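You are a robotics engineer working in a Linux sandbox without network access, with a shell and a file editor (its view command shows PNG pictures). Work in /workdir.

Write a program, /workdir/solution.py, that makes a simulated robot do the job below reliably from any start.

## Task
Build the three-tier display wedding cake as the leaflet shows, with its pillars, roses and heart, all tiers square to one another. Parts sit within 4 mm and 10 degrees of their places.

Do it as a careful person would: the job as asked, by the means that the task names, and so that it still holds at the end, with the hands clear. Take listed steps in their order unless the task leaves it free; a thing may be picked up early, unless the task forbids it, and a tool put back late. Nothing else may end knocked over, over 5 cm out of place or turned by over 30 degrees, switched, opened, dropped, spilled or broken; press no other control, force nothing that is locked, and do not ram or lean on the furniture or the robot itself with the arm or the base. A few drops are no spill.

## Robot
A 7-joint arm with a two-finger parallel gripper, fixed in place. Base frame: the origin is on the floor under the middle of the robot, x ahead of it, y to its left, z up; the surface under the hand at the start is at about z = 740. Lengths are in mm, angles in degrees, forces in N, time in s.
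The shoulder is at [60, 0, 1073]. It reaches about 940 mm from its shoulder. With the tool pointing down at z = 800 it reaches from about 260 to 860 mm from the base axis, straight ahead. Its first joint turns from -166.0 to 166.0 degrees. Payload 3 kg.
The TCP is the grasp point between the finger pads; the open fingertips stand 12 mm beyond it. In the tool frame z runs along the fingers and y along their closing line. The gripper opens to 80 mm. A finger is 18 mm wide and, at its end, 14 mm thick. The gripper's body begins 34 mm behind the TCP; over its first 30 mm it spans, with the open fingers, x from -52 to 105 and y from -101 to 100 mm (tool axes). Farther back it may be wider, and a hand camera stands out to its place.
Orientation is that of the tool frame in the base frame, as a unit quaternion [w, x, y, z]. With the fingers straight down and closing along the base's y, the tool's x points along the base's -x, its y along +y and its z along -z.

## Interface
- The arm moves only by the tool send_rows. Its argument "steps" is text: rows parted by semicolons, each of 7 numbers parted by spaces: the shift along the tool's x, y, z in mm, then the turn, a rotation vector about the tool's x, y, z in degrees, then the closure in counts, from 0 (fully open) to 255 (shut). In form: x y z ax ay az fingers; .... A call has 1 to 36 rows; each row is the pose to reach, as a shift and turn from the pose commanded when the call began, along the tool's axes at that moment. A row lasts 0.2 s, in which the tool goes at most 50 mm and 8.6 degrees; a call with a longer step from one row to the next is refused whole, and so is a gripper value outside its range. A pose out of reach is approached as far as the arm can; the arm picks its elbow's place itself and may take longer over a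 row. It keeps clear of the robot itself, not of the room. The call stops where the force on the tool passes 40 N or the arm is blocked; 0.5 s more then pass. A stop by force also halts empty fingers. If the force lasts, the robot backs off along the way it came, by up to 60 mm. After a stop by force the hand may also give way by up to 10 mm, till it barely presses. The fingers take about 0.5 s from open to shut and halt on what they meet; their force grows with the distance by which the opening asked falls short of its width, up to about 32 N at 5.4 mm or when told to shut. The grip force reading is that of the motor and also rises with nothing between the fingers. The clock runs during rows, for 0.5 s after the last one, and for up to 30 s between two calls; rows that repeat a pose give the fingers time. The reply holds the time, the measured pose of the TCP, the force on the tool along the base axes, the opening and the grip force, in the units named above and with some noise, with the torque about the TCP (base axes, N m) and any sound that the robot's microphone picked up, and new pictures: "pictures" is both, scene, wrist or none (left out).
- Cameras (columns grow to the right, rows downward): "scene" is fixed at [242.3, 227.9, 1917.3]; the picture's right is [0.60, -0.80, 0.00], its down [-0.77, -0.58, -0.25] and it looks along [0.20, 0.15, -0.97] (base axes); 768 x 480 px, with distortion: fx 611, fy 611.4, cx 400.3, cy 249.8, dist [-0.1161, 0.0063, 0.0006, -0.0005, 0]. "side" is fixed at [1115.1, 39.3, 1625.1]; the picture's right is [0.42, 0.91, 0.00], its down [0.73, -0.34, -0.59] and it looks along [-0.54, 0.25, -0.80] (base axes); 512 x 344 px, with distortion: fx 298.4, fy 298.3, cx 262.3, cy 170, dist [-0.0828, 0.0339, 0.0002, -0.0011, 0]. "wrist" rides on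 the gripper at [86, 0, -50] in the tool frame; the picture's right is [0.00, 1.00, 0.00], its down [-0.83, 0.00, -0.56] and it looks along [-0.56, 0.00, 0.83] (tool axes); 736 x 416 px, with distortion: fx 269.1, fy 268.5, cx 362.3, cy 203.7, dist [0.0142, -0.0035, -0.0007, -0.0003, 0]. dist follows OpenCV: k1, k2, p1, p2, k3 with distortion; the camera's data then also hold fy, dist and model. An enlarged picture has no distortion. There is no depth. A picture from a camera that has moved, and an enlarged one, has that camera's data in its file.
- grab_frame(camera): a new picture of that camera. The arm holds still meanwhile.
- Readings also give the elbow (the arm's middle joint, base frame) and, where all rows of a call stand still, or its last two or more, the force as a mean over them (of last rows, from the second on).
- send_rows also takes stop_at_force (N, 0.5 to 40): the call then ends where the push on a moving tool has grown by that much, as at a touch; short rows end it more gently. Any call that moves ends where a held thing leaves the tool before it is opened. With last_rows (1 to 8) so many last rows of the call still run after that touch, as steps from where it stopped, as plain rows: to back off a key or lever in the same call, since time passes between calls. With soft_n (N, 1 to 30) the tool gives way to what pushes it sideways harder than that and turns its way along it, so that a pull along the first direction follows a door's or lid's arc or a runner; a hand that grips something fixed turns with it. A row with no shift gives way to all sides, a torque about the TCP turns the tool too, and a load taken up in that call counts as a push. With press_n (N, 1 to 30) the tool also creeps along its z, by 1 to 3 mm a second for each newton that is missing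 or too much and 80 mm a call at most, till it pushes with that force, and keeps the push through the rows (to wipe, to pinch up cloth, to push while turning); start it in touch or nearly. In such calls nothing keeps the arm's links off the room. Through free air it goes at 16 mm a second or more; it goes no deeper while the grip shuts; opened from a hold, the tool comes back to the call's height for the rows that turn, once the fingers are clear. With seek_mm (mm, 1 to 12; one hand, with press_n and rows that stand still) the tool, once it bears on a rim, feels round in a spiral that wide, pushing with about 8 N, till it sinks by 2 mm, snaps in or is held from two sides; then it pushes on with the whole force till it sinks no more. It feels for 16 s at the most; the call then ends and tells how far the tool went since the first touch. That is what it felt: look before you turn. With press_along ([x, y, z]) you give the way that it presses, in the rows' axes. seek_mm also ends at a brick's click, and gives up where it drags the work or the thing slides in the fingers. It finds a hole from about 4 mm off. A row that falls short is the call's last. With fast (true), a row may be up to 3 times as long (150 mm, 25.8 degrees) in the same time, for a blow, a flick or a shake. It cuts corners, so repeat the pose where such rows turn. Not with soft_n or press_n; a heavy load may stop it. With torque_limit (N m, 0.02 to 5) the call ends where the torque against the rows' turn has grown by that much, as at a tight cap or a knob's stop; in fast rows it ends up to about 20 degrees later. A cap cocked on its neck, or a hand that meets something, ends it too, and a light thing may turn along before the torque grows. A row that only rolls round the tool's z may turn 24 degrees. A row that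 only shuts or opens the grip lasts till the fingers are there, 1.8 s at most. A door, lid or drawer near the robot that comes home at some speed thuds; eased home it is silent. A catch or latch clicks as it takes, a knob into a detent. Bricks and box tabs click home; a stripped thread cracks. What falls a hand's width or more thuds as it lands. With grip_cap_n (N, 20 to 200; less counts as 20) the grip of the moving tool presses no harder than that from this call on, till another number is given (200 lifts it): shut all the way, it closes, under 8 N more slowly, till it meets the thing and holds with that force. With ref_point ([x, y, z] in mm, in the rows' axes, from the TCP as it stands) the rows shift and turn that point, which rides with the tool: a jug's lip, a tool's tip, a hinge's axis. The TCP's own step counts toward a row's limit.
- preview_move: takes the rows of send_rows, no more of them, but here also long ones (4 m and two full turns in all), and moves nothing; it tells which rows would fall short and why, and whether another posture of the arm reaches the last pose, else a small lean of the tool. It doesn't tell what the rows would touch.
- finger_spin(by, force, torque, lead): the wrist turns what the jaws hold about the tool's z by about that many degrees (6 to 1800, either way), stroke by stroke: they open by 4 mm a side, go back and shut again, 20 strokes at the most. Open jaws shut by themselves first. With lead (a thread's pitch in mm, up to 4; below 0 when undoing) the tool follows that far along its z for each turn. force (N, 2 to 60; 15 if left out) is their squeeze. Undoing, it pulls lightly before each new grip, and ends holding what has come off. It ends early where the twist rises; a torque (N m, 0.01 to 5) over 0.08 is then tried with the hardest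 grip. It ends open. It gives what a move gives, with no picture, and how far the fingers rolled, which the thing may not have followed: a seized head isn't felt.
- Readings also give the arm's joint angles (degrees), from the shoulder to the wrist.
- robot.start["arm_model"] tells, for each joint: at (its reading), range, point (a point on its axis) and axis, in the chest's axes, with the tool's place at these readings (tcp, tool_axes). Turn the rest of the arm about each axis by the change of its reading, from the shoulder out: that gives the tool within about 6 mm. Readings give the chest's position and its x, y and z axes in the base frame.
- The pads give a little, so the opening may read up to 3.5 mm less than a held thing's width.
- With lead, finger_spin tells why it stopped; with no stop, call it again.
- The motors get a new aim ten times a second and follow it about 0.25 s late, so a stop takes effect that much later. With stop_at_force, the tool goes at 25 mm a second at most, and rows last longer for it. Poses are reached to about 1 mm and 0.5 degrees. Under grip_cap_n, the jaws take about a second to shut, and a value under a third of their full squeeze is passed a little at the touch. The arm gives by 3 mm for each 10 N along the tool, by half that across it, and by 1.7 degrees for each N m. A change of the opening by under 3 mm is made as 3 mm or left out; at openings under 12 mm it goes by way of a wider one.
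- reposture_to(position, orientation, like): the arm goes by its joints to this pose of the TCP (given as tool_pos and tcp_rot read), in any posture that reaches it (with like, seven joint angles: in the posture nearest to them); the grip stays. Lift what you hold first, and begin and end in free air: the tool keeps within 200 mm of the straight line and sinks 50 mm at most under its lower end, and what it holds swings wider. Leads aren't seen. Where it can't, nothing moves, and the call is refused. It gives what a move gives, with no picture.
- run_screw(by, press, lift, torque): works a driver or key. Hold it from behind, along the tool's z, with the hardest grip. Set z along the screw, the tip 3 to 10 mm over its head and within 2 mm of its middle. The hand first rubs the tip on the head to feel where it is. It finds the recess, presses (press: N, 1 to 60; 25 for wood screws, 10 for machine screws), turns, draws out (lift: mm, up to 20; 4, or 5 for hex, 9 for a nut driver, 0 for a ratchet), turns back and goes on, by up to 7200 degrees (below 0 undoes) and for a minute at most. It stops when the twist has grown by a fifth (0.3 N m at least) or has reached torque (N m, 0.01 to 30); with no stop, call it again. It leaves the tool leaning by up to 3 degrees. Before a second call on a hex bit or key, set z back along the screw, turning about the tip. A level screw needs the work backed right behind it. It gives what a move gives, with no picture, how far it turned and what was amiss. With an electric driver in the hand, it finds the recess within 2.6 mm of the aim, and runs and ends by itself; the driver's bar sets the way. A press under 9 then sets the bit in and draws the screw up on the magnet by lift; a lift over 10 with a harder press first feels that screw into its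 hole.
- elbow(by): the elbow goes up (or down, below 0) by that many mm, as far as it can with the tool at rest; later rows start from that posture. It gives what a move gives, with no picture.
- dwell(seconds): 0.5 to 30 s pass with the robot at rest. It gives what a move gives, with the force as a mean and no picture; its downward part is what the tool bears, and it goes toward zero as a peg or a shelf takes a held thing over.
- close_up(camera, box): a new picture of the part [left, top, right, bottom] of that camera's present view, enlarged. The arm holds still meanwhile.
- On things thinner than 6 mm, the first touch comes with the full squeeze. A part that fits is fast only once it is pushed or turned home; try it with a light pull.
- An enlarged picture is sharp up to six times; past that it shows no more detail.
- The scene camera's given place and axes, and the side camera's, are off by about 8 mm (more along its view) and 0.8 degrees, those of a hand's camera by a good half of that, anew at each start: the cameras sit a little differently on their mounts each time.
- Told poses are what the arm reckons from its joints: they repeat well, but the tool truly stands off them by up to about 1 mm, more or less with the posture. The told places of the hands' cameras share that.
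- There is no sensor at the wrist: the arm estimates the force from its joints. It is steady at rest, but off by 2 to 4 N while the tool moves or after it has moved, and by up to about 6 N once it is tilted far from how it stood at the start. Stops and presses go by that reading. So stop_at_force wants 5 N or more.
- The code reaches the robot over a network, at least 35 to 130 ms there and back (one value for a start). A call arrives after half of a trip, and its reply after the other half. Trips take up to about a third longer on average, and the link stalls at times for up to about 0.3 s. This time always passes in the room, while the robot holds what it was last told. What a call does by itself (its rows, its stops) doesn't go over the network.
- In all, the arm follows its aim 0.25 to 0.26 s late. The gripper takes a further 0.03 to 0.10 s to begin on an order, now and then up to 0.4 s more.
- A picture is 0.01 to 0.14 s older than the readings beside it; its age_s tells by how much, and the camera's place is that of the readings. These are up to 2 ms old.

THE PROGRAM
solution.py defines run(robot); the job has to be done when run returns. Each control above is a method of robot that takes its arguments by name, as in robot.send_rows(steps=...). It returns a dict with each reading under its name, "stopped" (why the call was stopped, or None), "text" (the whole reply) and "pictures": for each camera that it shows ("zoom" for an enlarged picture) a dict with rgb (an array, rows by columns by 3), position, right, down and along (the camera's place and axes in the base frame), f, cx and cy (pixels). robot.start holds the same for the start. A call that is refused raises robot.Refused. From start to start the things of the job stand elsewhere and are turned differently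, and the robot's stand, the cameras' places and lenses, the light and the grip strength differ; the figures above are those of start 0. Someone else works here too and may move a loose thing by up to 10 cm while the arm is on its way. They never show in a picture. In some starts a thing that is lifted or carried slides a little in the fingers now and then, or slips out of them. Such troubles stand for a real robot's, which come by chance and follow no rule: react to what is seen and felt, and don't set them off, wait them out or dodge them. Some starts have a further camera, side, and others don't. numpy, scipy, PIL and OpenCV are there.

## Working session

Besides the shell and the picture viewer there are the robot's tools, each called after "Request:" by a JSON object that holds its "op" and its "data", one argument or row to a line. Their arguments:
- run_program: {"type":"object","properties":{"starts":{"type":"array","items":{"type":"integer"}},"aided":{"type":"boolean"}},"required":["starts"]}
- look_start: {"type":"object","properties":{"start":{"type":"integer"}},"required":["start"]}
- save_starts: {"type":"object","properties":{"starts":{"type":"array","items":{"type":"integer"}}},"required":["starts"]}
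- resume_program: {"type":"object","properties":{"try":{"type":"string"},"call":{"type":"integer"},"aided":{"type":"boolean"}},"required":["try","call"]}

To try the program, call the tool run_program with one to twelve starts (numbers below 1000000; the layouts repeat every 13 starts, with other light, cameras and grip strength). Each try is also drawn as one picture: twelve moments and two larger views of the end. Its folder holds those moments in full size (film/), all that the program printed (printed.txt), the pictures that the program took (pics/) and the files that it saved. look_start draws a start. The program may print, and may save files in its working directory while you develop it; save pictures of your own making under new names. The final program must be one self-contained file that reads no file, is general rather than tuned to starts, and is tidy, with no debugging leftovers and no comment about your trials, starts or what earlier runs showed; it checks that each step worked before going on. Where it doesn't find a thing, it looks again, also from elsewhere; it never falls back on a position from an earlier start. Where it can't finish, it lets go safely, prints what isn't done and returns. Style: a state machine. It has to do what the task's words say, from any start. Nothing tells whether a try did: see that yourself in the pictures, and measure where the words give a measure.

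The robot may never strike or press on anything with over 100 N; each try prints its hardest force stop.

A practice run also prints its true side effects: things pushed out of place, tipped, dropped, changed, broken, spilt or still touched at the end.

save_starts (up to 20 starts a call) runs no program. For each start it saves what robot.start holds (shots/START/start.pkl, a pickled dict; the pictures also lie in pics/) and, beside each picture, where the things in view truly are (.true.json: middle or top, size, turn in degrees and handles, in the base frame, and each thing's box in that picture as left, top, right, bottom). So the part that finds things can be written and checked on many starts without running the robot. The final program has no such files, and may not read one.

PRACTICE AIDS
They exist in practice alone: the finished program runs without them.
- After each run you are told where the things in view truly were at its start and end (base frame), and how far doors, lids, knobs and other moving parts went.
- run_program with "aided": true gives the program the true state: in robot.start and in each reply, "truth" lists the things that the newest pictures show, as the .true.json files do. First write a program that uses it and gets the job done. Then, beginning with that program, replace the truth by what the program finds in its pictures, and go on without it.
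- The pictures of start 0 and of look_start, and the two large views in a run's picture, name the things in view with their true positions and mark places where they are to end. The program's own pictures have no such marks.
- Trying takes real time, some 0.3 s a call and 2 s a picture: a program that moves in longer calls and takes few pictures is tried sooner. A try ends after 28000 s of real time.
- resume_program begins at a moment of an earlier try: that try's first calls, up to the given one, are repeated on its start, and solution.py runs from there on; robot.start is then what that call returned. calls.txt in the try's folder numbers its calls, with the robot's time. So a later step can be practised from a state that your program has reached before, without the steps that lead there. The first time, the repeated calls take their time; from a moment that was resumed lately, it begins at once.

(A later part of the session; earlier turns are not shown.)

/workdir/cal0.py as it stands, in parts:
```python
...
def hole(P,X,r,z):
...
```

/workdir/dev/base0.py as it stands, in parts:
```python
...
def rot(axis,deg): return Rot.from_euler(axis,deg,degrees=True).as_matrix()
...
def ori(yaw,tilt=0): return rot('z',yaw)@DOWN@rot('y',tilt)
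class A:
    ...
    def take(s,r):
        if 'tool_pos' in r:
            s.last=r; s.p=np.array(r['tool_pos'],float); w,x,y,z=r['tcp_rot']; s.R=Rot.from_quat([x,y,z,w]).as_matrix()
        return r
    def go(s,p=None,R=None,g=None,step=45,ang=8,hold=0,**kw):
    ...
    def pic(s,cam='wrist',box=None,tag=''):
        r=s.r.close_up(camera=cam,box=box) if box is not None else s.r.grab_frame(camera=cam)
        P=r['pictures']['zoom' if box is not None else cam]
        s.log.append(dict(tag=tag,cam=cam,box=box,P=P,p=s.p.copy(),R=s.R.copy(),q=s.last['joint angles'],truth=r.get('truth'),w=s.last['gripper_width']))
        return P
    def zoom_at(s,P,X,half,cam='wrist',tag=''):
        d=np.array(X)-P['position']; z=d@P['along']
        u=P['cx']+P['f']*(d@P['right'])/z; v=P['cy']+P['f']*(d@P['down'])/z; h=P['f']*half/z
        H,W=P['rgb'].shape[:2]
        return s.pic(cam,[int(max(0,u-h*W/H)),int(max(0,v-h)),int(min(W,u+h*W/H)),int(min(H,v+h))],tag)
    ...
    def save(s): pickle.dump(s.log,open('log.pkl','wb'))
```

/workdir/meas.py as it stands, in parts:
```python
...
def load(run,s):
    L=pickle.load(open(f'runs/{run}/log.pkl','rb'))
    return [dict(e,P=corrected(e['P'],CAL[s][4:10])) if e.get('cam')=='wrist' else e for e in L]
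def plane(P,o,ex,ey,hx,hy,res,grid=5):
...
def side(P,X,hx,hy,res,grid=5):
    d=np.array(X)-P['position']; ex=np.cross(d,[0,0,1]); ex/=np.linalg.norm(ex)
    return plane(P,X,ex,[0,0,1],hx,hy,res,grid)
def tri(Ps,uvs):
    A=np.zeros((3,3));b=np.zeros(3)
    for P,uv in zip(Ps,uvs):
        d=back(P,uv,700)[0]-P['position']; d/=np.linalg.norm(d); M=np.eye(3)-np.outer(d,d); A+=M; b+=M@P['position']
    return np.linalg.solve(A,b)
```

View /workdir/v/m1.png

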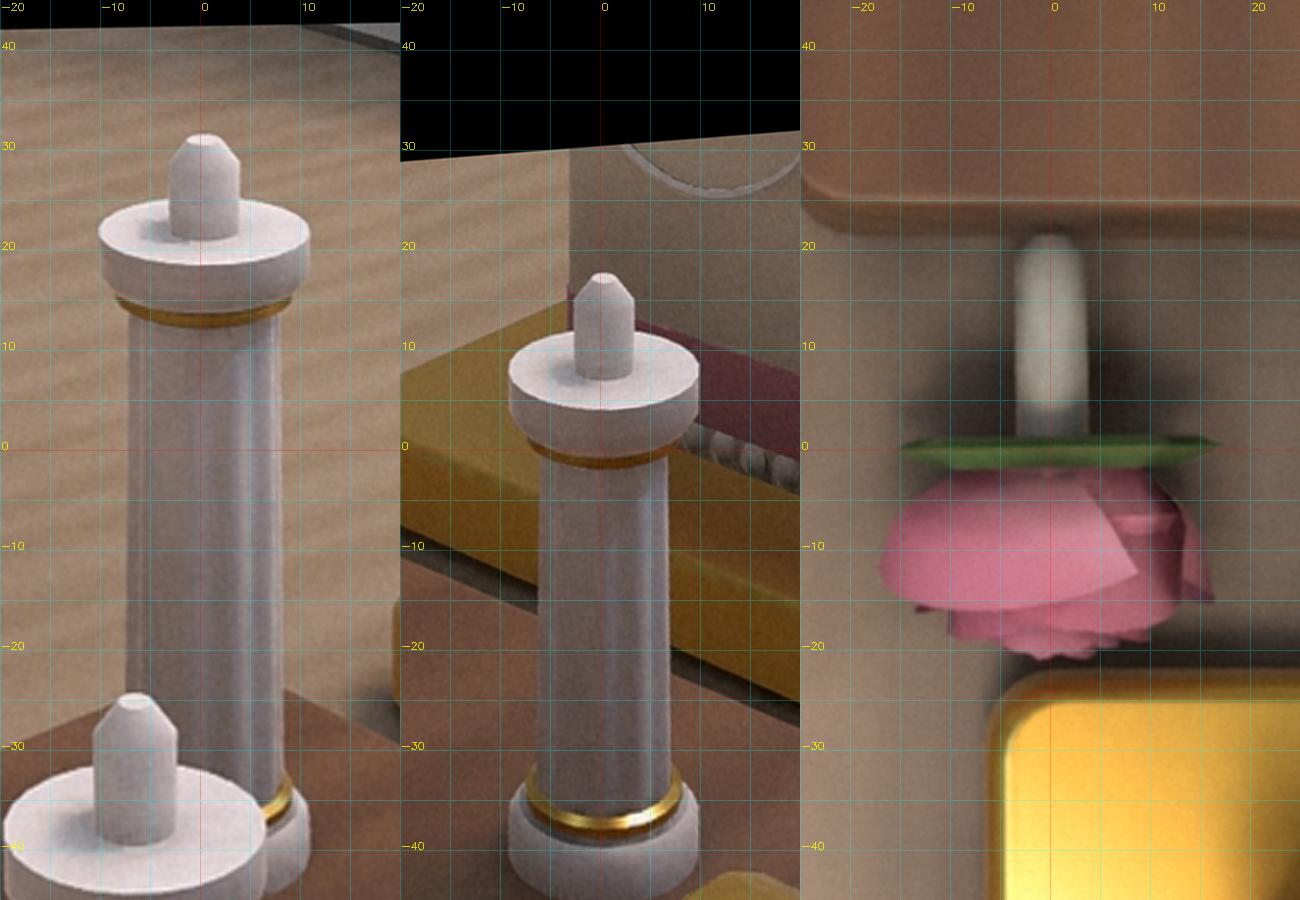

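```bash
cd /workdir; cat > t.py <<'E'
from meas import *
L=load('003_start0',0)
def ax(yaw): 
    a=np.radians(yaw); return np.array([np.cos(a),np.sin(a),0]),np.array([-np.sin(a),np.cos(a),0])
# plate hole heights by triangulation: views 30 (048), 40 (061)
def th(views,X,r):
    Ps=[];uv=[]
    for k in views:
        h=hole(L[k]['P'],X,r,X[2])
        if h: Ps.append(L[k]['P']); uv.append(h[0]); rr=h[1]
    return tri(Ps,uv),round(rr,2),len(Ps)
ex,ey=ax(-35)
for sx,sy in [(1,1),(1,-1),(-1,-1),(-1,1)]:
    print('L',th([30,35,40],np.array([830,172,753])+69*(sx*ex+sy*ey),4.3))
    print('M',th([31,36,41],np.array([596,135,798])+40*(sx*ex+sy*ey),6.6))
ims=[plane(L[34]['P'],[830,172,753],ex,ey,90,90,.3,10),plane(L[36]['P'],[596,135,797.5],ex,ey,75,90,.3,10),plane(L[37]['P'],[700,55,753],ex,ey,65,90,.3,10)]
top=np.hstack(ims)
ex,ey=ax(-43.3)
ims=[plane(L[15]['P'],[256,580,771.5],ex,ey,135,135,.45,10),plane(L[1]['P'],[492.6,400,813.5],*ax(-45),130,135,.45,10),plane(L[38]['P'],[730,305,788],*ax(-75),40,60,.2,10)]
bot=np.hstack(ims); W=max(top.shape[1],bot.shape[1])
pad=lambda i:np.pad(i,((0,0),(0,W-i.shape[1]),(0,0)))
cv2.imwrite('v/m1.png',np.vstack([pad(top),pad(bot)])[...,::-1])
E
python3 t.py
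```

```text
L (array([926.27, 188.68, 754.5 ]), np.float64(4.58), 2)
M (array([651.67, 145.21, 797.85]), np.float64(6.87), 3)
L (array([841.35,  74.16, 757.39]), np.float64(4.6), 3)
M (array([605.45,  79.81, 797.66]), np.float64(6.88), 3)
L (array([733.92, 155.78, 754.06]), np.float64(4.51), 3)
M (array([ 489.5 ,  443.83, 1268.54]), np.float64(6.66), 1)
L (array([813.69, 268.54, 754.32]), np.float64(4.49), 3)
M (array([586.29, 191.45, 797.79]), np.float64(6.86), 3)
```

View /workdir/v/m1.png

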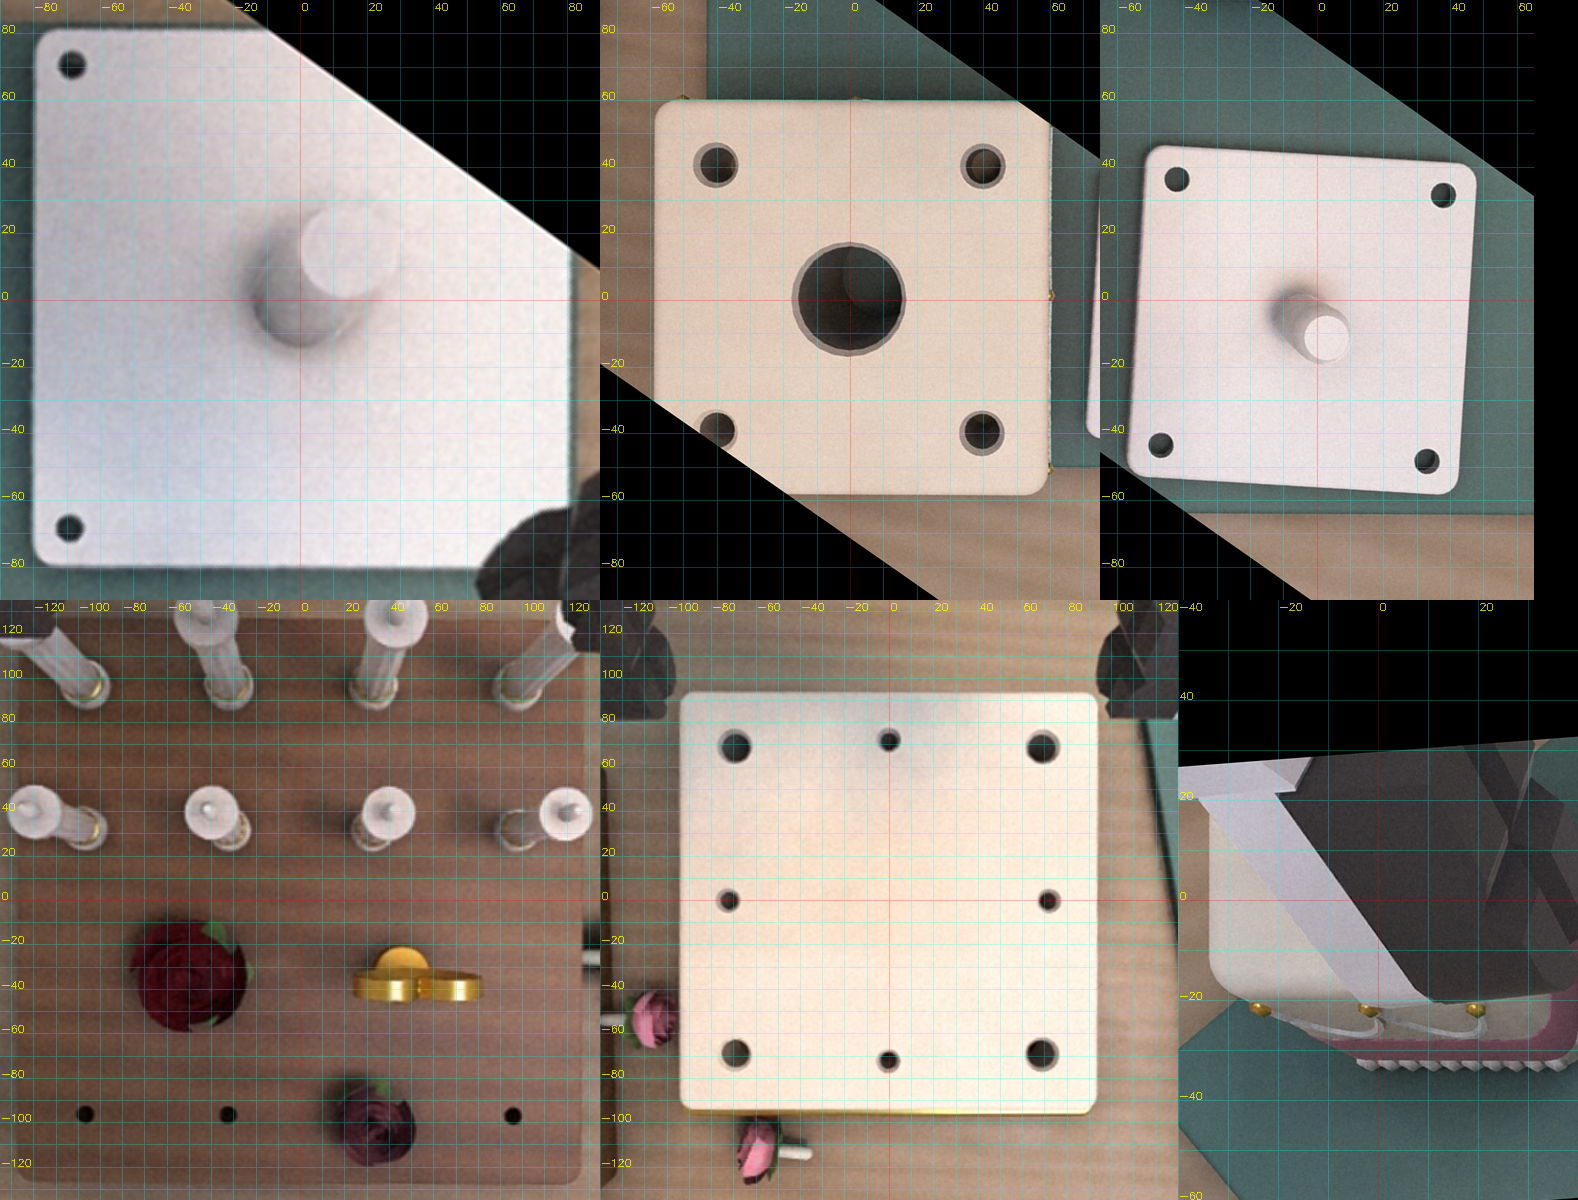

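```bash
cd /workdir; cat > dev/e4.py <<'E'
def run(robot):
    a=A(robot)
    r=robot.grab_frame(camera='wrist'); print(list(r), r['text'][:200])
    a.go([400,400,950],ori(45)); print('p',a.p)
    for k in range(3):
        a.take(robot.dwell(seconds=.5)); print('dwell',a.p,a.last['ft_force'],a.last['tcp_rot'])
    o=[]
    for d in [.3,.3,.3,.3,-.3,-.3,-.3,1,1,-1,-1,2,-2,5,-5]:
        p0=a.p.copy(); a.go(a.p+[d,0,0]); o.append((d,(a.p-p0).round(1).tolist()))
    print(o)
    o=[]
    for g in (30,60,100,128,160,200,230,255,100,0):
        a.go(g=g); o.append((g,a.last['gripper_width'],a.last['finger_force'],a.last['time']))
    print(o)
    def fine(p,R,**k):
        a.go(p,R,**k); a.go(p,R,hold=1)
    def show(tag):
        P=a.pic(tag=tag); a.zoom_at(P,a.p+a.R[:,2]*25,45,tag=tag+'z'); print(tag,'w',a.last['gripper_width'],a.last['finger_force'],a.last['ft_force'])
    ex=rot('z',-43.3)[:,0]; ey=rot('z',-43.3)[:,1]; K=np.array([255,579.5,0])
    for name,xy,z,yaw,tilt,g in [('long',K+96*ex+96*ey,829,45,0,130),('short',K+96*ex+32*ey,815,45,-15,130),('rose',K+32*ex-96*ey,786,45,-15,70),('big',K-45*ex-32*ey,791,45,-10,30),('heart',K+45*ex-32*ey,812,136.7,0,150)]:
        p=np.array([xy[0],xy[1],z]); R=ori(yaw,tilt)
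        fine(p+[0,0,70],R,g=g); a.go(p,R,step=15,stop_at_force=10); show(name+'open')
        a.go(g=255,hold=2,grip_cap_n=20); show(name+'shut')
        a.go(p+[0,0,60],R,step=10); show(name+'up')
        a.go(p+[0,0,130],R); a.go(R=R@rot('y',-60)); a.zoom_at(robot.start['pictures']['scene'],a.p,80,'scene',name+'scene'); a.go(R=R)
        fine(p+[0,0,40],R); a.go(p,R,step=4,stop_at_force=8); print(name,'back',a.p-p,a.last['ft_force'],a.last['stopped'])
        a.go(g=g,hold=1); a.go(p+[0,0,100],R)
    a.save()
E
cat dev/base0.py dev/e4.py > solution.py
```

```text
(no output)
```

Request:
{"op": "run_program", "data": {
  "starts": [0],
  "aided": true
}}

```text
start 0: the program ran to its end; ended at 152 s after 130 calls; force stops 0; side effects: none; picture: runs/007_start0/film.png
truly, at the start (base frame, mm): bottom tier middle [491.0, 400.0, 777.0], turned -45.0 degrees; small sugar rose middle [51.0, 635.0, 761.0], turned 63.0 degrees; long pillar middle [251.0, 714.0, 795.0], turned -43.0 degrees; short pillar middle [207.0, 668.0, 790.0], turned -43.0 degrees; small sugar rose middle [345.0, 456.0, 756.0], turned -134.0 degrees; long pillar middle [297.0, 670.0, 795.0], turned -43.0 degrees; short pillar middle [253.0, 624.0, 790.0], turned -43.0 degrees; small sugar rose middle [212.0, 487.0, 773.0], turned -43.0 degrees; long pillar middle [344.0, 626.0, 795.0], turned -43.0 degrees; short pillar middle [300.0, 580.0, 790.0], turned -43.0 degrees; small sugar rose middle [348.0, 347.0, 754.0], turned 46.0 degrees; long pillar middle [390.0, 582.0, 795.0], turned -43.0 degrees; short pillar middle [346.0, 536.0, 790.0], turned -43.0 degrees; large separator plate middle [829.0, 172.0, 763.0], turned -35.0 degrees; middle tier middle [595.0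, 135.0, 773.0], turned -35.0 degrees; large sugar rose middle [200.0, 586.0, 779.0], turned -43.0 degrees
truly, at the end (base frame, mm): bottom tier middle [491.0, 400.0, 777.0], turned -45.0 degrees; small sugar rose middle [51.0, 635.0, 761.0], turned 63.0 degrees; long pillar middle [251.0, 716.0, 795.0], turned -44.0 degrees; short pillar middle [206.0, 670.0, 790.0], turned -44.0 degrees; small sugar rose middle [345.0, 456.0, 756.0], turned -134.0 degrees; long pillar middle [297.0, 671.0, 795.0], turned -44.0 degrees; short pillar middle [252.0, 625.0, 790.0], turned -44.0 degrees; small sugar rose middle [209.0, 488.0, 773.0], turned -43.0 degrees; long pillar middle [343.0, 627.0, 795.0], turned -44.0 degrees; short pillar middle [299.0, 581.0, 790.0], turned -44.0 degrees; small sugar rose middle [348.0, 347.0, 754.0], turned 46.0 degrees; long pillar middle [389.0, 582.0, 795.0], turned -44.0 degrees; short pillar middle [345.0, 537.0, 790.0], turned -44.0 degrees; large separator plate middle [829.0, 172.0, 763.0], turned -35.0 degrees; middle tier middle [595.0, 135.0, 773.0], turned -35.0 degrees; large sugar rose middle [199.0, 587.0, 779.0], turned -44.0 degrees
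['stopped', 'text', 'taken', 'truth', 'pictures'] taken
p [400.6 399.6 950.5]
dwell [400.5 399.6 950.5] [0.5, -1.1, -1.2] [-0.001, -0.383, 0.924, -0.001]
dwell [400.5 399.6 950.5] [0.5, -1.1, -1.2] [-0.001, -0.383, 0.924, -0.001]
dwell [400.5 399.6 950.5] [0.5, -1.1, -1.2] [-0.001, -0.383, 0.924, -0.001]
[(0.3, [-0.8, 0.5, -1.0]), (0.3, [1.1, -0.2, 0.2]), (0.3, [-0.4, 0.2, 0.1]), (0.3, [0.0, 0.1, 0.0]), (-0.3, [0.5, 0.0, 0.1]), (-0.3, [0.1, 0.0, 0.0]), (-0.3, [0.0, 0.0, 0.0]), (1, [0.0, 0.0, 0.0]), (1, [1.5, -0.2, -0.1]), (-1, [-1.4, 0.2, -0.2]), (-1, [0.1, 0.0, 0.1]), (2, [1.4, -0.3, 0.2]), (-2, [-2.6, -0.1, -0.2]), (5, [5.7, 0.3, 0.0]), (-5, [-6.0, 0.2, -0.6])]
[(30, 71.0, 0.1, 20.4), (60, 61.0, 0.0, 21.4), (100, 49.0, 0.0, 22.4), (128, 40.0, 0.0, 23.4), (160, 30.0, 0.0, 24.4), (200, 17.1, 0.0, 25.5), (230, 8.0, 0.0, 26.3), (255, 0.0, 24.8, 27.3), (100, 48.6, 0.0, 28.3), (0, 79.6, 0.1, 29.4)]
longopen w 39.6 0.1 [-0.1, -0.9, 1.5]
longshut w 20.4 18.9 [-0.3, -0.9, 1.5]
longup w 20.4 19.4 [0.5, -1.1, -2.9]
long back [-0.8  -0.63  0.5 ] [0.6, -1.7, 2.5] None
shortopen w 39.3 0.1 [0.0, -1.0, 2.1]
shortshut w 18.4 19.0 [0.3, -1.4, 1.8]
shortup w 18.1 18.9 [-0.9, -2.4, 0.3]
go [346.81 536.95 815.  ] -> [346.9 536.8 816. ] dR [ 0.1   0.34 -0.06] F [0.8, -1.7, 1.9] w 18.1 18.6 q [-4.8, 72.0, 72.5, 116.7, -96.4, 60.4, 69.3] stopped in row 10: the force on the tool changed by as much as was asked; the commanded pose now lies on the row's line, as far along as the tool got t 77.7
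short back [ 0.09 -0.15  1.  ] [0.8, -1.7, 1.9] stopped in row 10: the force on the tool changed by as much as was asked; the commanded pose now lies on the row's line, as far along as the tool got
roseopen w 58.0 0.1 [0.9, -1.0, 3.1]
roseshut w 32.3 18.1 [1.0, -0.9, 4.3]
roseup w 32.3 18.3 [-0.7, 0.0, 0.2]
rose back [ 0.25 -0.29  0.8 ] [-0.8, -0.4, 4.2] None
bigopen w 70.3 0.0 [-0.5, -0.6, 1.8]
bigshut w 45.2 19.1 [-1.3, -0.7, 4.1]
bigup w 45.2 18.7 [-0.8, -1.7, -0.8]
big back [-0.6   0.23  0.5 ] [-0.3, -1.5, 2.4] None
heartopen w 34.6 0.1 [0.9, -1.8, 2.4]
heartshut w 8.0 25.8 [1.0, -1.4, 2.0]
heartup w 8.0 26.0 [-1.4, -0.8, -0.1]
heart back [-0.5  -0.95  0.  ] [0.4, -1.9, 1.5] None
```

```bash
cd /workdir; head -c 3500 runs/007_start0/printed.txt; cat > m3.py <<'E'
import pickle,numpy as np,cv2
L=pickle.load(open('runs/007_start0/log.pkl','rb'))
rows=[]
for n in ['long','short','rose','big','heart']:
    ims=[cv2.resize([e for e in L if e['tag']==n+t][0]['P']['rgb'],(530,300),interpolation=cv2.INTER_AREA) for t in ('shutz','upz','scene')]
    rows.append(np.hstack(ims))
cv2.imwrite('v/m1.png',np.vstack(rows)[...,::-1])
E
python3 m3.py
```

```text
['stopped', 'text', 'taken', 'truth', 'pictures'] taken
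p [400.6 399.6 950.5]
dwell [400.5 399.6 950.5] [0.5, -1.1, -1.2] [-0.001, -0.383, 0.924, -0.001]
dwell [400.5 399.6 950.5] [0.5, -1.1, -1.2] [-0.001, -0.383, 0.924, -0.001]
dwell [400.5 399.6 950.5] [0.5, -1.1, -1.2] [-0.001, -0.383, 0.924, -0.001]
[(0.3, [-0.8, 0.5, -1.0]), (0.3, [1.1, -0.2, 0.2]), (0.3, [-0.4, 0.2, 0.1]), (0.3, [0.0, 0.1, 0.0]), (-0.3, [0.5, 0.0, 0.1]), (-0.3, [0.1, 0.0, 0.0]), (-0.3, [0.0, 0.0, 0.0]), (1, [0.0, 0.0, 0.0]), (1, [1.5, -0.2, -0.1]), (-1, [-1.4, 0.2, -0.2]), (-1, [0.1, 0.0, 0.1]), (2, [1.4, -0.3, 0.2]), (-2, [-2.6, -0.1, -0.2]), (5, [5.7, 0.3, 0.0]), (-5, [-6.0, 0.2, -0.6])]
[(30, 71.0, 0.1, 20.4), (60, 61.0, 0.0, 21.4), (100, 49.0, 0.0, 22.4), (128, 40.0, 0.0, 23.4), (160, 30.0, 0.0, 24.4), (200, 17.1, 0.0, 25.5), (230, 8.0, 0.0, 26.3), (255, 0.0, 24.8, 27.3), (100, 48.6, 0.0, 28.3), (0, 79.6, 0.1, 29.4)]
longopen w 39.6 0.1 [-0.1, -0.9, 1.5]
longshut w 20.4 18.9 [-0.3, -0.9, 1.5]
longup w 20.4 19.4 [0.5, -1.1, -2.9]
long back [-0.8  -0.63  0.5 ] [0.6, -1.7, 2.5] None
shortopen w 39.3 0.1 [0.0, -1.0, 2.1]
shortshut w 18.4 19.0 [0.3, -1.4, 1.8]
shortup w 18.1 18.9 [-0.9, -2.4, 0.3]
go [346.81 536.95 815.  ] -> [346.9 536.8 816. ] dR [ 0.1   0.34 -0.06] F [0.8, -1.7, 1.9] w 18.1 18.6 q [-4.8, 72.0, 72.5, 116.7, -96.4, 60.4, 69.3] stopped in row 10: the force on the tool changed by as much as was asked; the commanded pose now lies on the row's line, as far along as the tool got t 77.7
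short back [ 0.09 -0.15  1.  ] [0.8, -1.7, 1.9] stopped in row 10: the force on the tool changed by as much as was asked; the commanded pose now lies on the row's line, as far along as the tool got
roseopen w 58.0 0.1 [0.9, -1.0, 3.1]
roseshut w 32.3 18.1 [1.0, -0.9, 4.3]
roseup w 32.3 18.3 [-0.7, 0.0, 0.2]
rose back [ 0.25 -0.29  0.8 ] [-0.8, -0.4, 4.2] None
bigopen w 70.3 0.0 [-0.5, -0.6, 1.8]
bigshut w 45.2 19.1 [-1.3, -0.7, 4.1]
bigup w 45.2 18.7 [-0.8, -1.7, -0.8]
big back [-0.6   0.23  0.5 ] [-0.3, -1.5, 2.4] None
heartopen w 34.6 0.1 [0.9, -1.8, 2.4]
heartshut w 8.0 25.8 [1.0, -1.4, 2.0]
heartup w 8.0 26.0 [-1.4, -0.8, -0.1]
heart back [-0.5  -0.95  0.  ] [0.4, -1.9, 1.5] None
```

View /workdir/v/m1.png

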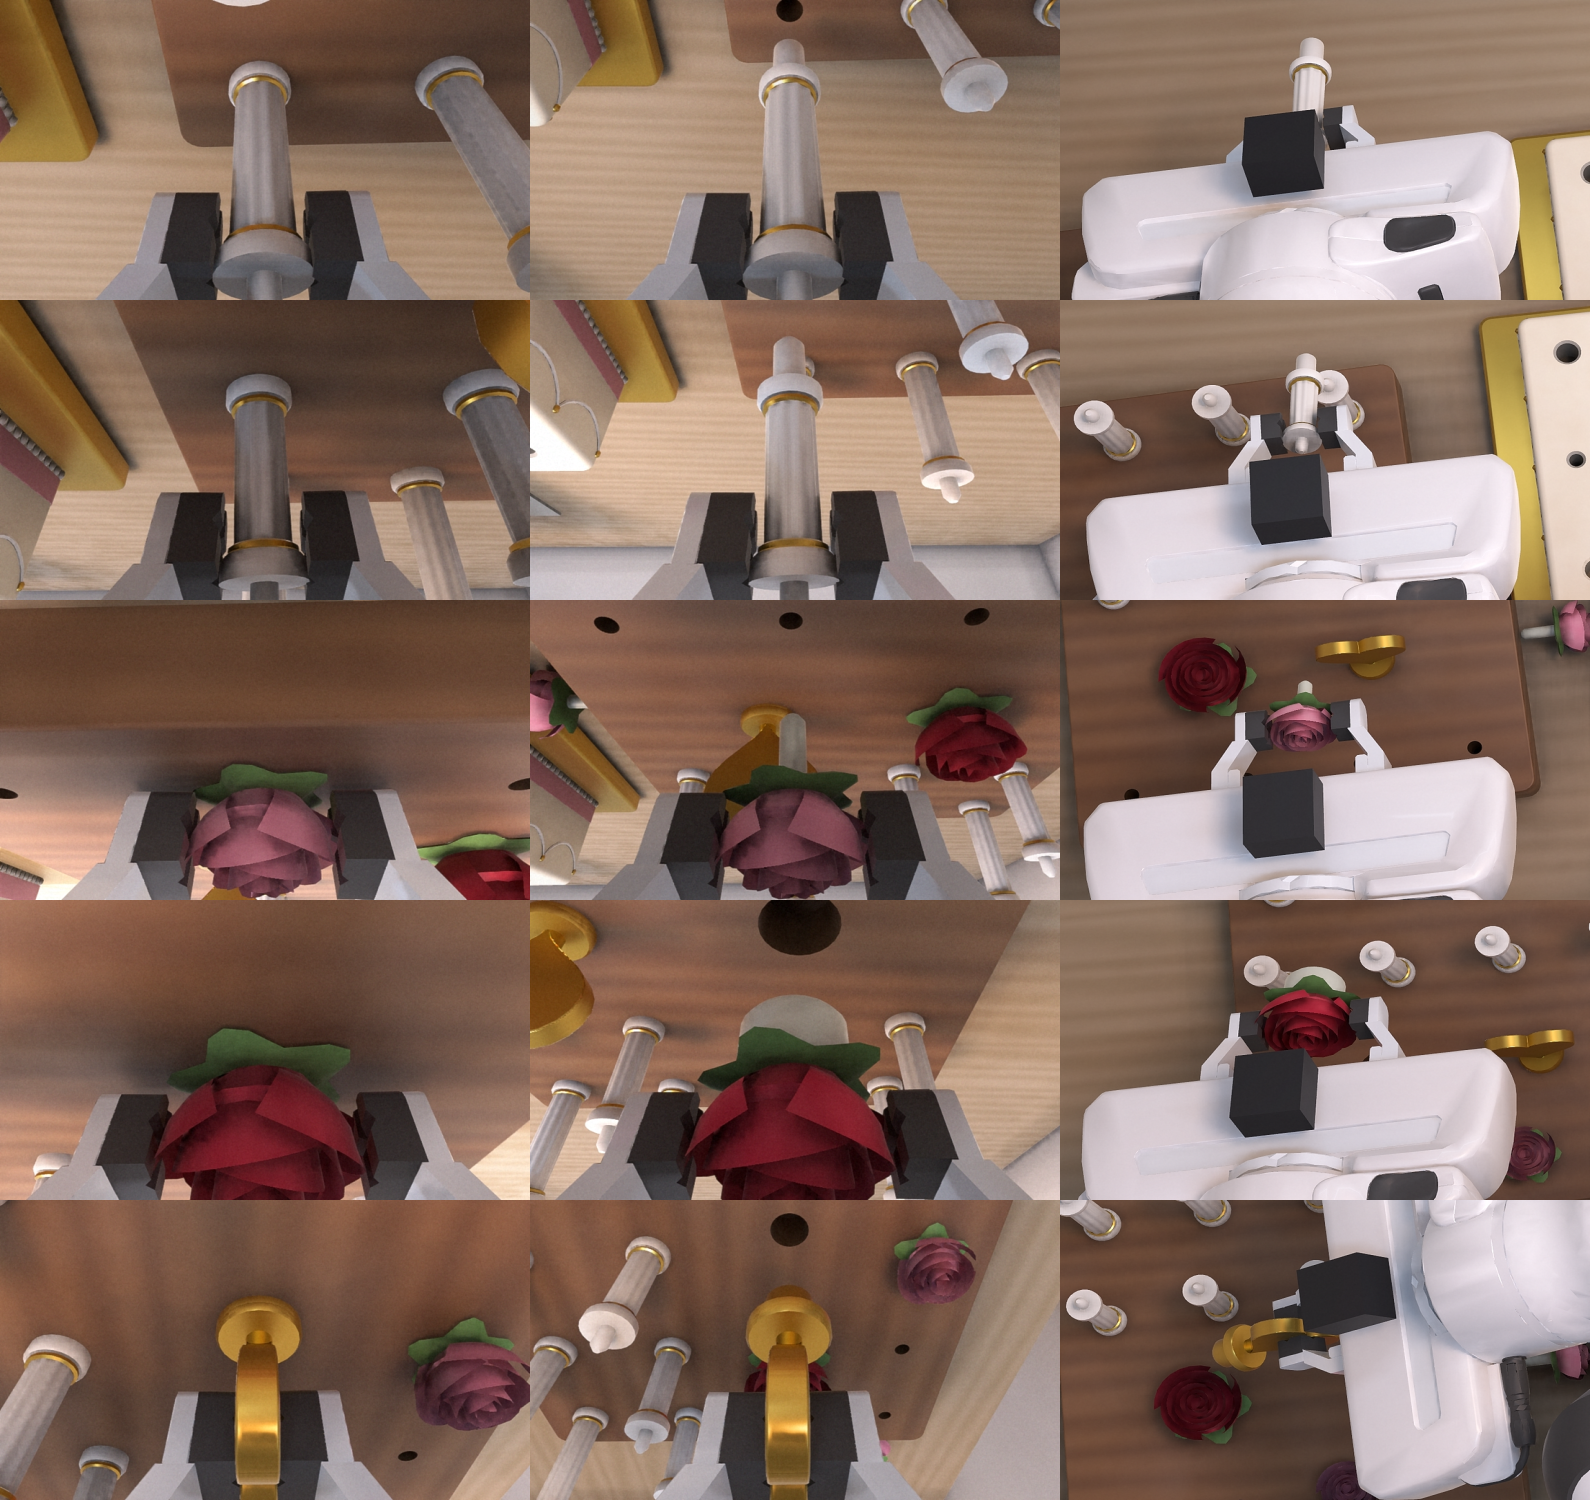

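```bash
cd /workdir; cat > t.py <<'E'
from meas import *
L=load('007_start0',0); G={e['tag']:e for e in L}
ims=[]
for n,dz in [('long',-60),('short',-45),('rose',-15),('big',-15),('heart',-30)]:
    e=G[n+'upz']; X=e['p']+[0.0,0.9,0]; print(n,e['p'])
    ims.append(side(e['P'],X+[0,0,dz],14 if n in('long','short') else 24,40,.125))
top=np.hstack(ims)
L3=load('003_start0',0)
ex=Rot.from_euler('z',-43.3,degrees=True).as_matrix()[:,0]; ey=np.cross([0,0,1],ex); K=np.array([256,580,771.5])
H=K+45*ex-32*ey
ims=[plane(L3[13]['P'],H-4*ey+[0,0,25],ex,[0,0,1],30,35,.125),plane(L3[27]['P'],H-4*ey+[0,0,25],ex,[0,0,1],30,35,.125),side(L3[25]['P'],K-45*ex-32*ey+[0,0,15],30,35,.125)]
bot=np.hstack(ims); W=max(top.shape[1],bot.shape[1])
pad=lambda i:np.pad(i,((0,0),(0,W-i.shape[1]),(0,0)))
cv2.imwrite('v/m1.png',np.vstack([pad(top),pad(bot)])[...,::-1])
E
python3 t.py
```

```text
long [389.9 582.8 888.8]
short [347.2 537.3 875.4]
rose [212.1 487.7 845.5]
big [201.2 586.3 851.1]
heart [265.7 525.1 871.6]
```

View /workdir/v/m1.png

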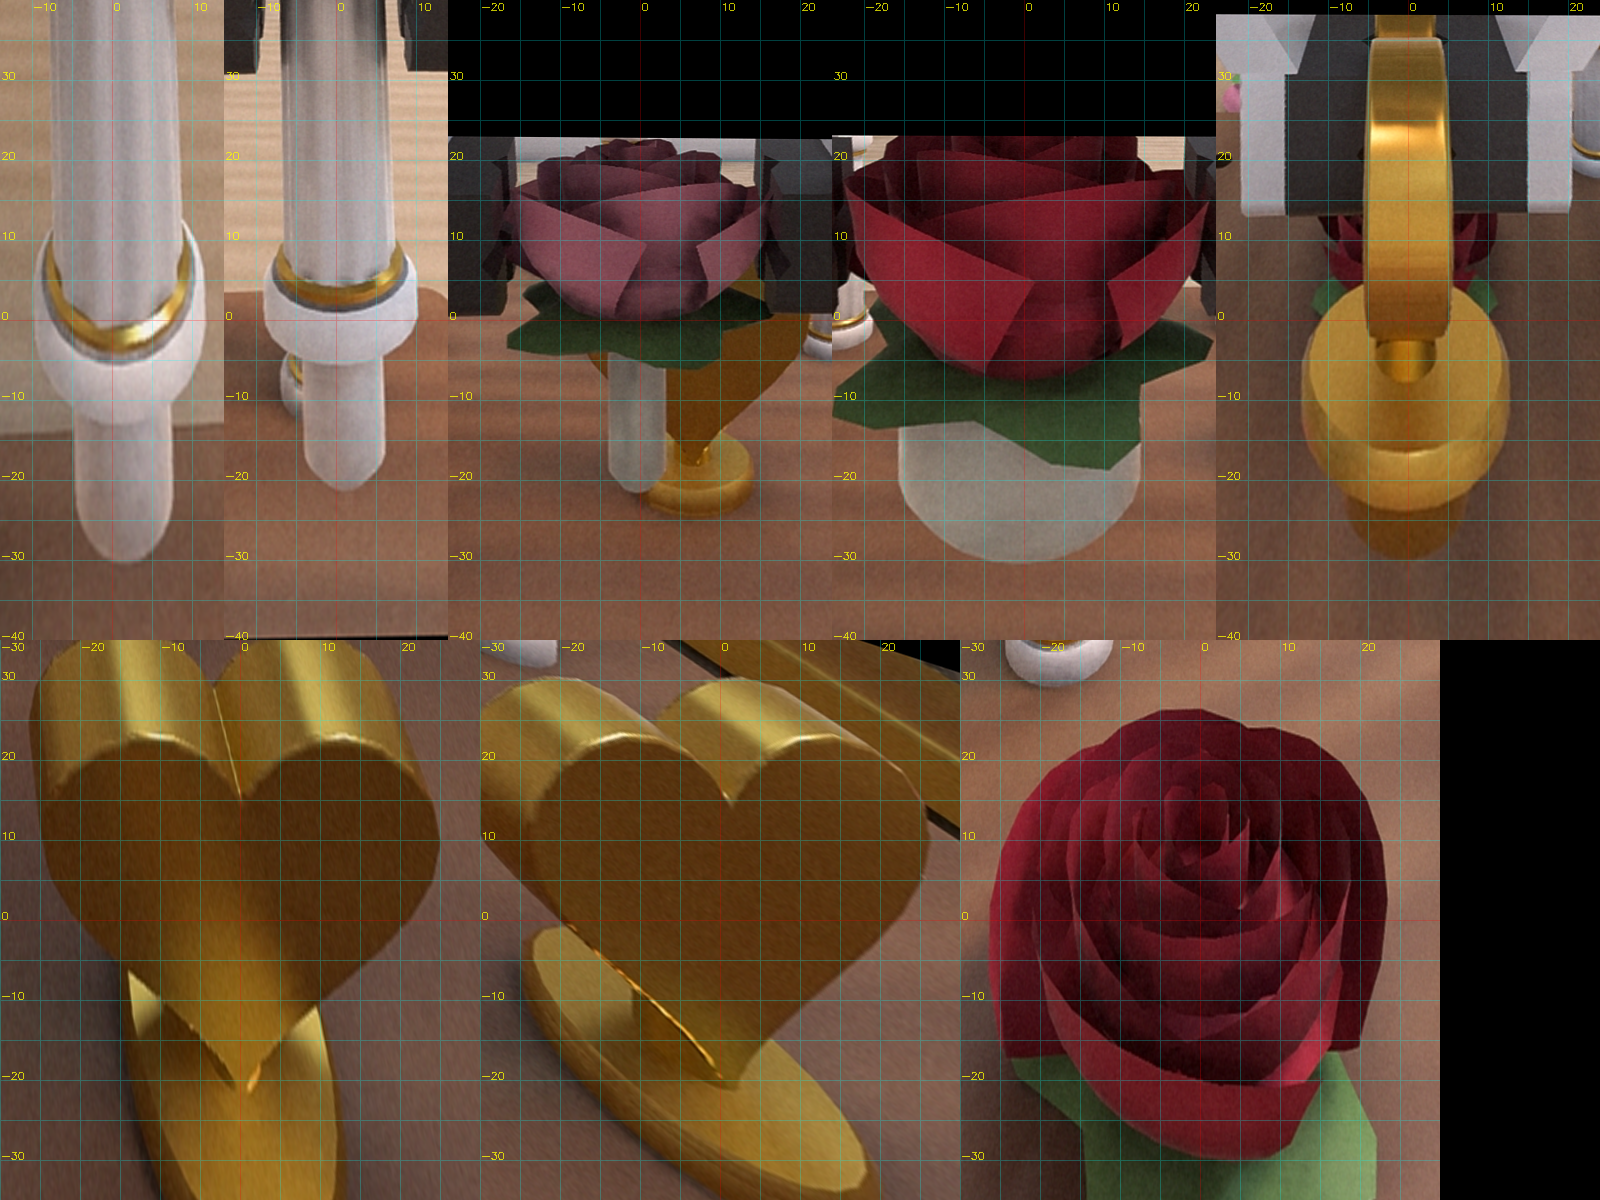

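```bash
cd /workdir; cat > dev/kin0.py <<'E'
class Kin:
    def __init__(s,st):
        m=st['arm_model']; s.q0=np.array(m['at']); s.lim=np.array(m['range']); c=np.array(st['chest position'])
        s.pt=np.array(m['point'])+c; s.ax=np.array(m['axis']); s.ax/=np.linalg.norm(s.ax,axis=1)[:,None]; s.tcp=np.array(m['tcp'])+c; s.R0=np.array(m['tool_axes']).T
    def fk(s,q):
        R=np.eye(3); t=np.zeros(3); P=[];A=[]
        for i in range(7):
            P.append(R@s.pt[i]+t); A.append(R@s.ax[i])
            Ri=Rot.from_rotvec(s.ax[i]*(q[i]-s.q0[i]),degrees=True).as_matrix()
            t=t+R@(s.pt[i]-Ri@s.pt[i]); R=R@Ri
        p=R@s.tcp+t; A=np.array(A); P=np.array(P)
        return p,R@s.R0,np.vstack([np.cross(A,p-P).T/300,A.T])
    def ik(s,q,p,R,k3=0,n=30):
        q=np.array(q,float)
        for it in range(n):
            p1,R1,J=s.fk(q); e=np.r_[(p-p1)/300,Rot.from_matrix(R@R1.T).as_rotvec()]
            Ji=J.T@np.linalg.inv(J@J.T+1e-4*np.eye(6)); dq=np.degrees(Ji@e)
            g=np.zeros(7); g[2]=-k3*q[2]; dq+=g-Ji@J@g
            q=np.clip(q+dq*min(1,15/max(abs(dq).max(),1e-9)),*s.lim.T)
        return q,np.linalg.norm(e)*300
E
cat > dev/e5.py <<'E'
def run(robot):
    a=A(robot); K=Kin(robot.start)
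    def rows(p,R):
        q=np.array(a.last['joint angles']); p0,R0=a.p,a.R; w=Rot.from_matrix(R0.T@R).as_rotvec()
        for k in np.linspace(0,1,15)[1:]: q,e=K.ik(q,p0+(p-p0)*k,R0@Rot.from_rotvec(w*k).as_matrix(),n=3)
        t=a.last['time']; a.go(p,R); qq=np.array(a.last['joint angles'])
        print('rows pred',q.round(0),'got',qq.round(0),'fkerr',(K.fk(qq)[0]-a.p).round(1),'err',(a.p-p).round(1),'dt',round(a.last['time']-t,1))
    def rep(p,R):
        q,e=K.ik(a.last['joint angles'],p,R,k3=1,n=60); t=a.last['time']
        x,y,z,w=Rot.from_matrix(R).as_quat()
        a.take(robot.reposture_to(position=list(map(float,p)),orientation=[w,x,y,z],like=list(map(float,q))))
        print('rep  want',q.round(0),round(e,1),'got',np.round(a.last['joint angles']),'err',(a.p-p).round(1),'dt',round(a.last['time']-t,1),a.last['stopped'])
    def tl(yaw,az,lean): return Rot.from_rotvec(lean*np.array([np.sin(np.radians(az)),-np.cos(np.radians(az)),0]),degrees=True).as_matrix()@ori(yaw)
    P=np.array([400,400,950.])
    for p,R in [(P,ori(45)),(P,ori(45,-45)),(P,ori(45)),(P,ori(135,-45)),(P,ori(225,45)),(P,ori(135,45)),(P,ori(-45,45)),(P+[-200,100,0],ori(60,-45))]:
        rep(p,R); rows(p+[0,0,-50],R); rows(p,R)
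    print(a.last['text'])
    rep(P,ori(45))
    for R in [ori(45,-15),ori(45,-30),ori(45,-45),ori(45),ori(135),ori(135,-45),ori(135,45),ori(225,45),ori(135),ori(45)]: rows(P,R)
    r=robot.preview_move(steps='0 0 50 0 0 0 0;-400 0 0 0 0 0 0'); print(r)
E
cat dev/base0.py dev/kin0.py dev/e5.py > solution.py
```

```text
(no output)
```

Request:
{"op": "run_program", "data": {
  "starts": [3],
  "aided": true
}}

```text
start 3: the program crashed; ended at 39 s after 22 calls; force stops 0; side effects: none; picture: runs/008_start3/film.png
truly, at the start (base frame, mm): bottom tier middle [355.0, 475.0, 777.0], turned -49.0 degrees; small sugar rose middle [-21.0, 626.0, 773.0], turned -40.0 degrees; long pillar middle [103.0, 773.0, 795.0], turned -40.0 degrees; short pillar middle [62.0, 724.0, 790.0], turned -40.0 degrees; small sugar rose middle [28.0, 585.0, 773.0], turned -40.0 degrees; long pillar middle [152.0, 732.0, 795.0], turned -40.0 degrees; short pillar middle [111.0, 683.0, 790.0], turned -40.0 degrees; small sugar rose middle [77.0, 544.0, 773.0], turned -40.0 degrees; long pillar middle [201.0, 690.0, 795.0], turned -40.0 degrees; short pillar middle [160.0, 642.0, 790.0], turned -40.0 degrees; small sugar rose middle [126.0, 502.0, 773.0], turned -40.0 degrees; long pillar middle [250.0, 649.0, 795.0], turned -40.0 degrees; short pillar middle [209.0, 600.0, 790.0], turned -40.0 degrees; large separator plate middle [676.0, 250.0, 763.0], turned 47.0 degrees; middle tier middle [424.0, 208.0, 773.0], turned 48.0 degrees; large sugar rose middle [60.0, 642.0, 779.0], turned -40.0 degrees
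truly, at the end (base frame, mm): bottom tier middle [355.0, 475.0, 777.0], turned -49.0 degrees; small sugar rose middle [-21.0, 626.0, 773.0], turned -40.0 degrees; long pillar middle [103.0, 773.0, 795.0], turned -40.0 degrees; short pillar middle [62.0, 724.0, 790.0], turned -40.0 degrees; small sugar rose middle [28.0, 585.0, 773.0], turned -40.0 degrees; long pillar middle [152.0, 732.0, 795.0], turned -40.0 degrees; short pillar middle [111.0, 683.0, 790.0], turned -40.0 degrees; small sugar rose middle [77.0, 544.0, 773.0], turned -40.0 degrees; long pillar middle [201.0, 690.0, 795.0], turned -40.0 degrees; short pillar middle [160.0, 642.0, 790.0], turned -40.0 degrees; small sugar rose middle [126.0, 502.0, 773.0], turned -40.0 degrees; long pillar middle [250.0, 649.0, 795.0], turned -40.0 degrees; short pillar middle [209.0, 600.0, 790.0], turned -40.0 degrees; large separator plate middle [676.0, 250.0, 763.0], turned 47.0 degrees; middle tier middle [424.0, 208.0, 773.0], turned 48.0 degrees; large sugar rose middle [60.0, 642.0, 779.0], turned -40.0 degrees
] got [  35.   17.    3.  126.   54.   58. -136.] fkerr [-0.2 -0.5 -0.4] err [-0.2  0.6 -0.1] dt 1.0
rows pred [  35.   11.    2.  127.   52.   62. -131.] got [  34.   11.    3.  127.   52.   62. -131.] fkerr [ 0.5 -0.7 -0.2] err [-0.5 -0.5 -0.1] dt 1.0
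rep  want [  54.    8.   -0.  155.   14.  -28. -186.] 0.0 got [  56.    8.   -2.  155.   14.  -27. -186.] err [0.3 0.  0.3] dt 2.9 None
go [400. 400. 900.] -> [399.8 401.  911.1] dR [-0.09  0.43 -0.06] F [-0.8, -0.9, -0.4] w 80.0 0.0 q [75.3, 16.3, -24.6, 153.7, -0.4, -32.8, -170.2] None t 25.5
rows pred [  54.   17.   -1.  153.   10.  -33. -182.] got [  75.   16.  -25.  154.   -0.  -33. -170.] fkerr [ 0.4 -0.6 -0.2] err [-0.2  1.  11.1] dt 1.2
rows pred [  79.    8.  -27.  155.    5.  -27. -177.] got [  80.    8.  -28.  155.    6.  -27. -177.] fkerr [-0. -0. -0.] err [ 0.  -0.6  0.1] dt 0.9
rep  want [  54.   43.   18.   65.  146.  -33. -209.] 469.9 got [-48. -42. 106. 125.  -4.  54. -74.] err [-0.3 -0.3  0.1] dt 4.8 None
rows pred [-53. -46. 112. 125.  -2.  49. -72.] got [-54. -46. 112. 126.  -2.  48. -72.] fkerr [ 0.4 -0.7 -0. ] err [ 0.5  0.2 -1. ] dt 1.0
rows pred [-49. -42. 106. 125.  -5.  53. -74.] got [-48. -41. 106. 125.  -5.  53. -74.] fkerr [-0.3  0.   0. ] err [-0.4  0.2  0.5] dt 1.0
rep  want [-78. -99.  73. 129. 140. 154.  55.] 114.3 got [-73. -92.  80. 125. 114. 137.  41.] err [0.1 0.1 0.1] dt 3.7 None
rows pred [-72. -94.  86. 125. 117. 134.  40.] got [-72. -83.  90. 125. 109. 125.  36.] fkerr [-0.1 -0.1  0.6] err [-0.4  0.   0. ] dt 1.0
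rows pred [-71. -81.  84. 124. 105. 128.  38.] got [-71. -81.  84. 124. 105. 128.  38.] fkerr [-0.8 -0.4 -0.4] err [0.4 0.4 0. ] dt 1.0
Traceback (most recent call last):
  File "solution.py", line 72, in run
    rep(p,R); rows(p+[0,0,-50],R); rows(p,R)
    ~~~^^^^^
  File "solution.py", line 67, in rep
    a.take(robot.reposture_to(position=list(map(float,p)),orientation=[w,x,y,z],like=list(map(float,q))))
           ~~~~~~~~~~~~~~~~~~^^^^^^^^^^^^^^^^^^^^^^^^^^^^^^^^^^^^^^^^^^^^^^^^^^^^^^^^^^^^^^^^^^^^^^^^^^^
Refused: it found no way there; nothing moved
```

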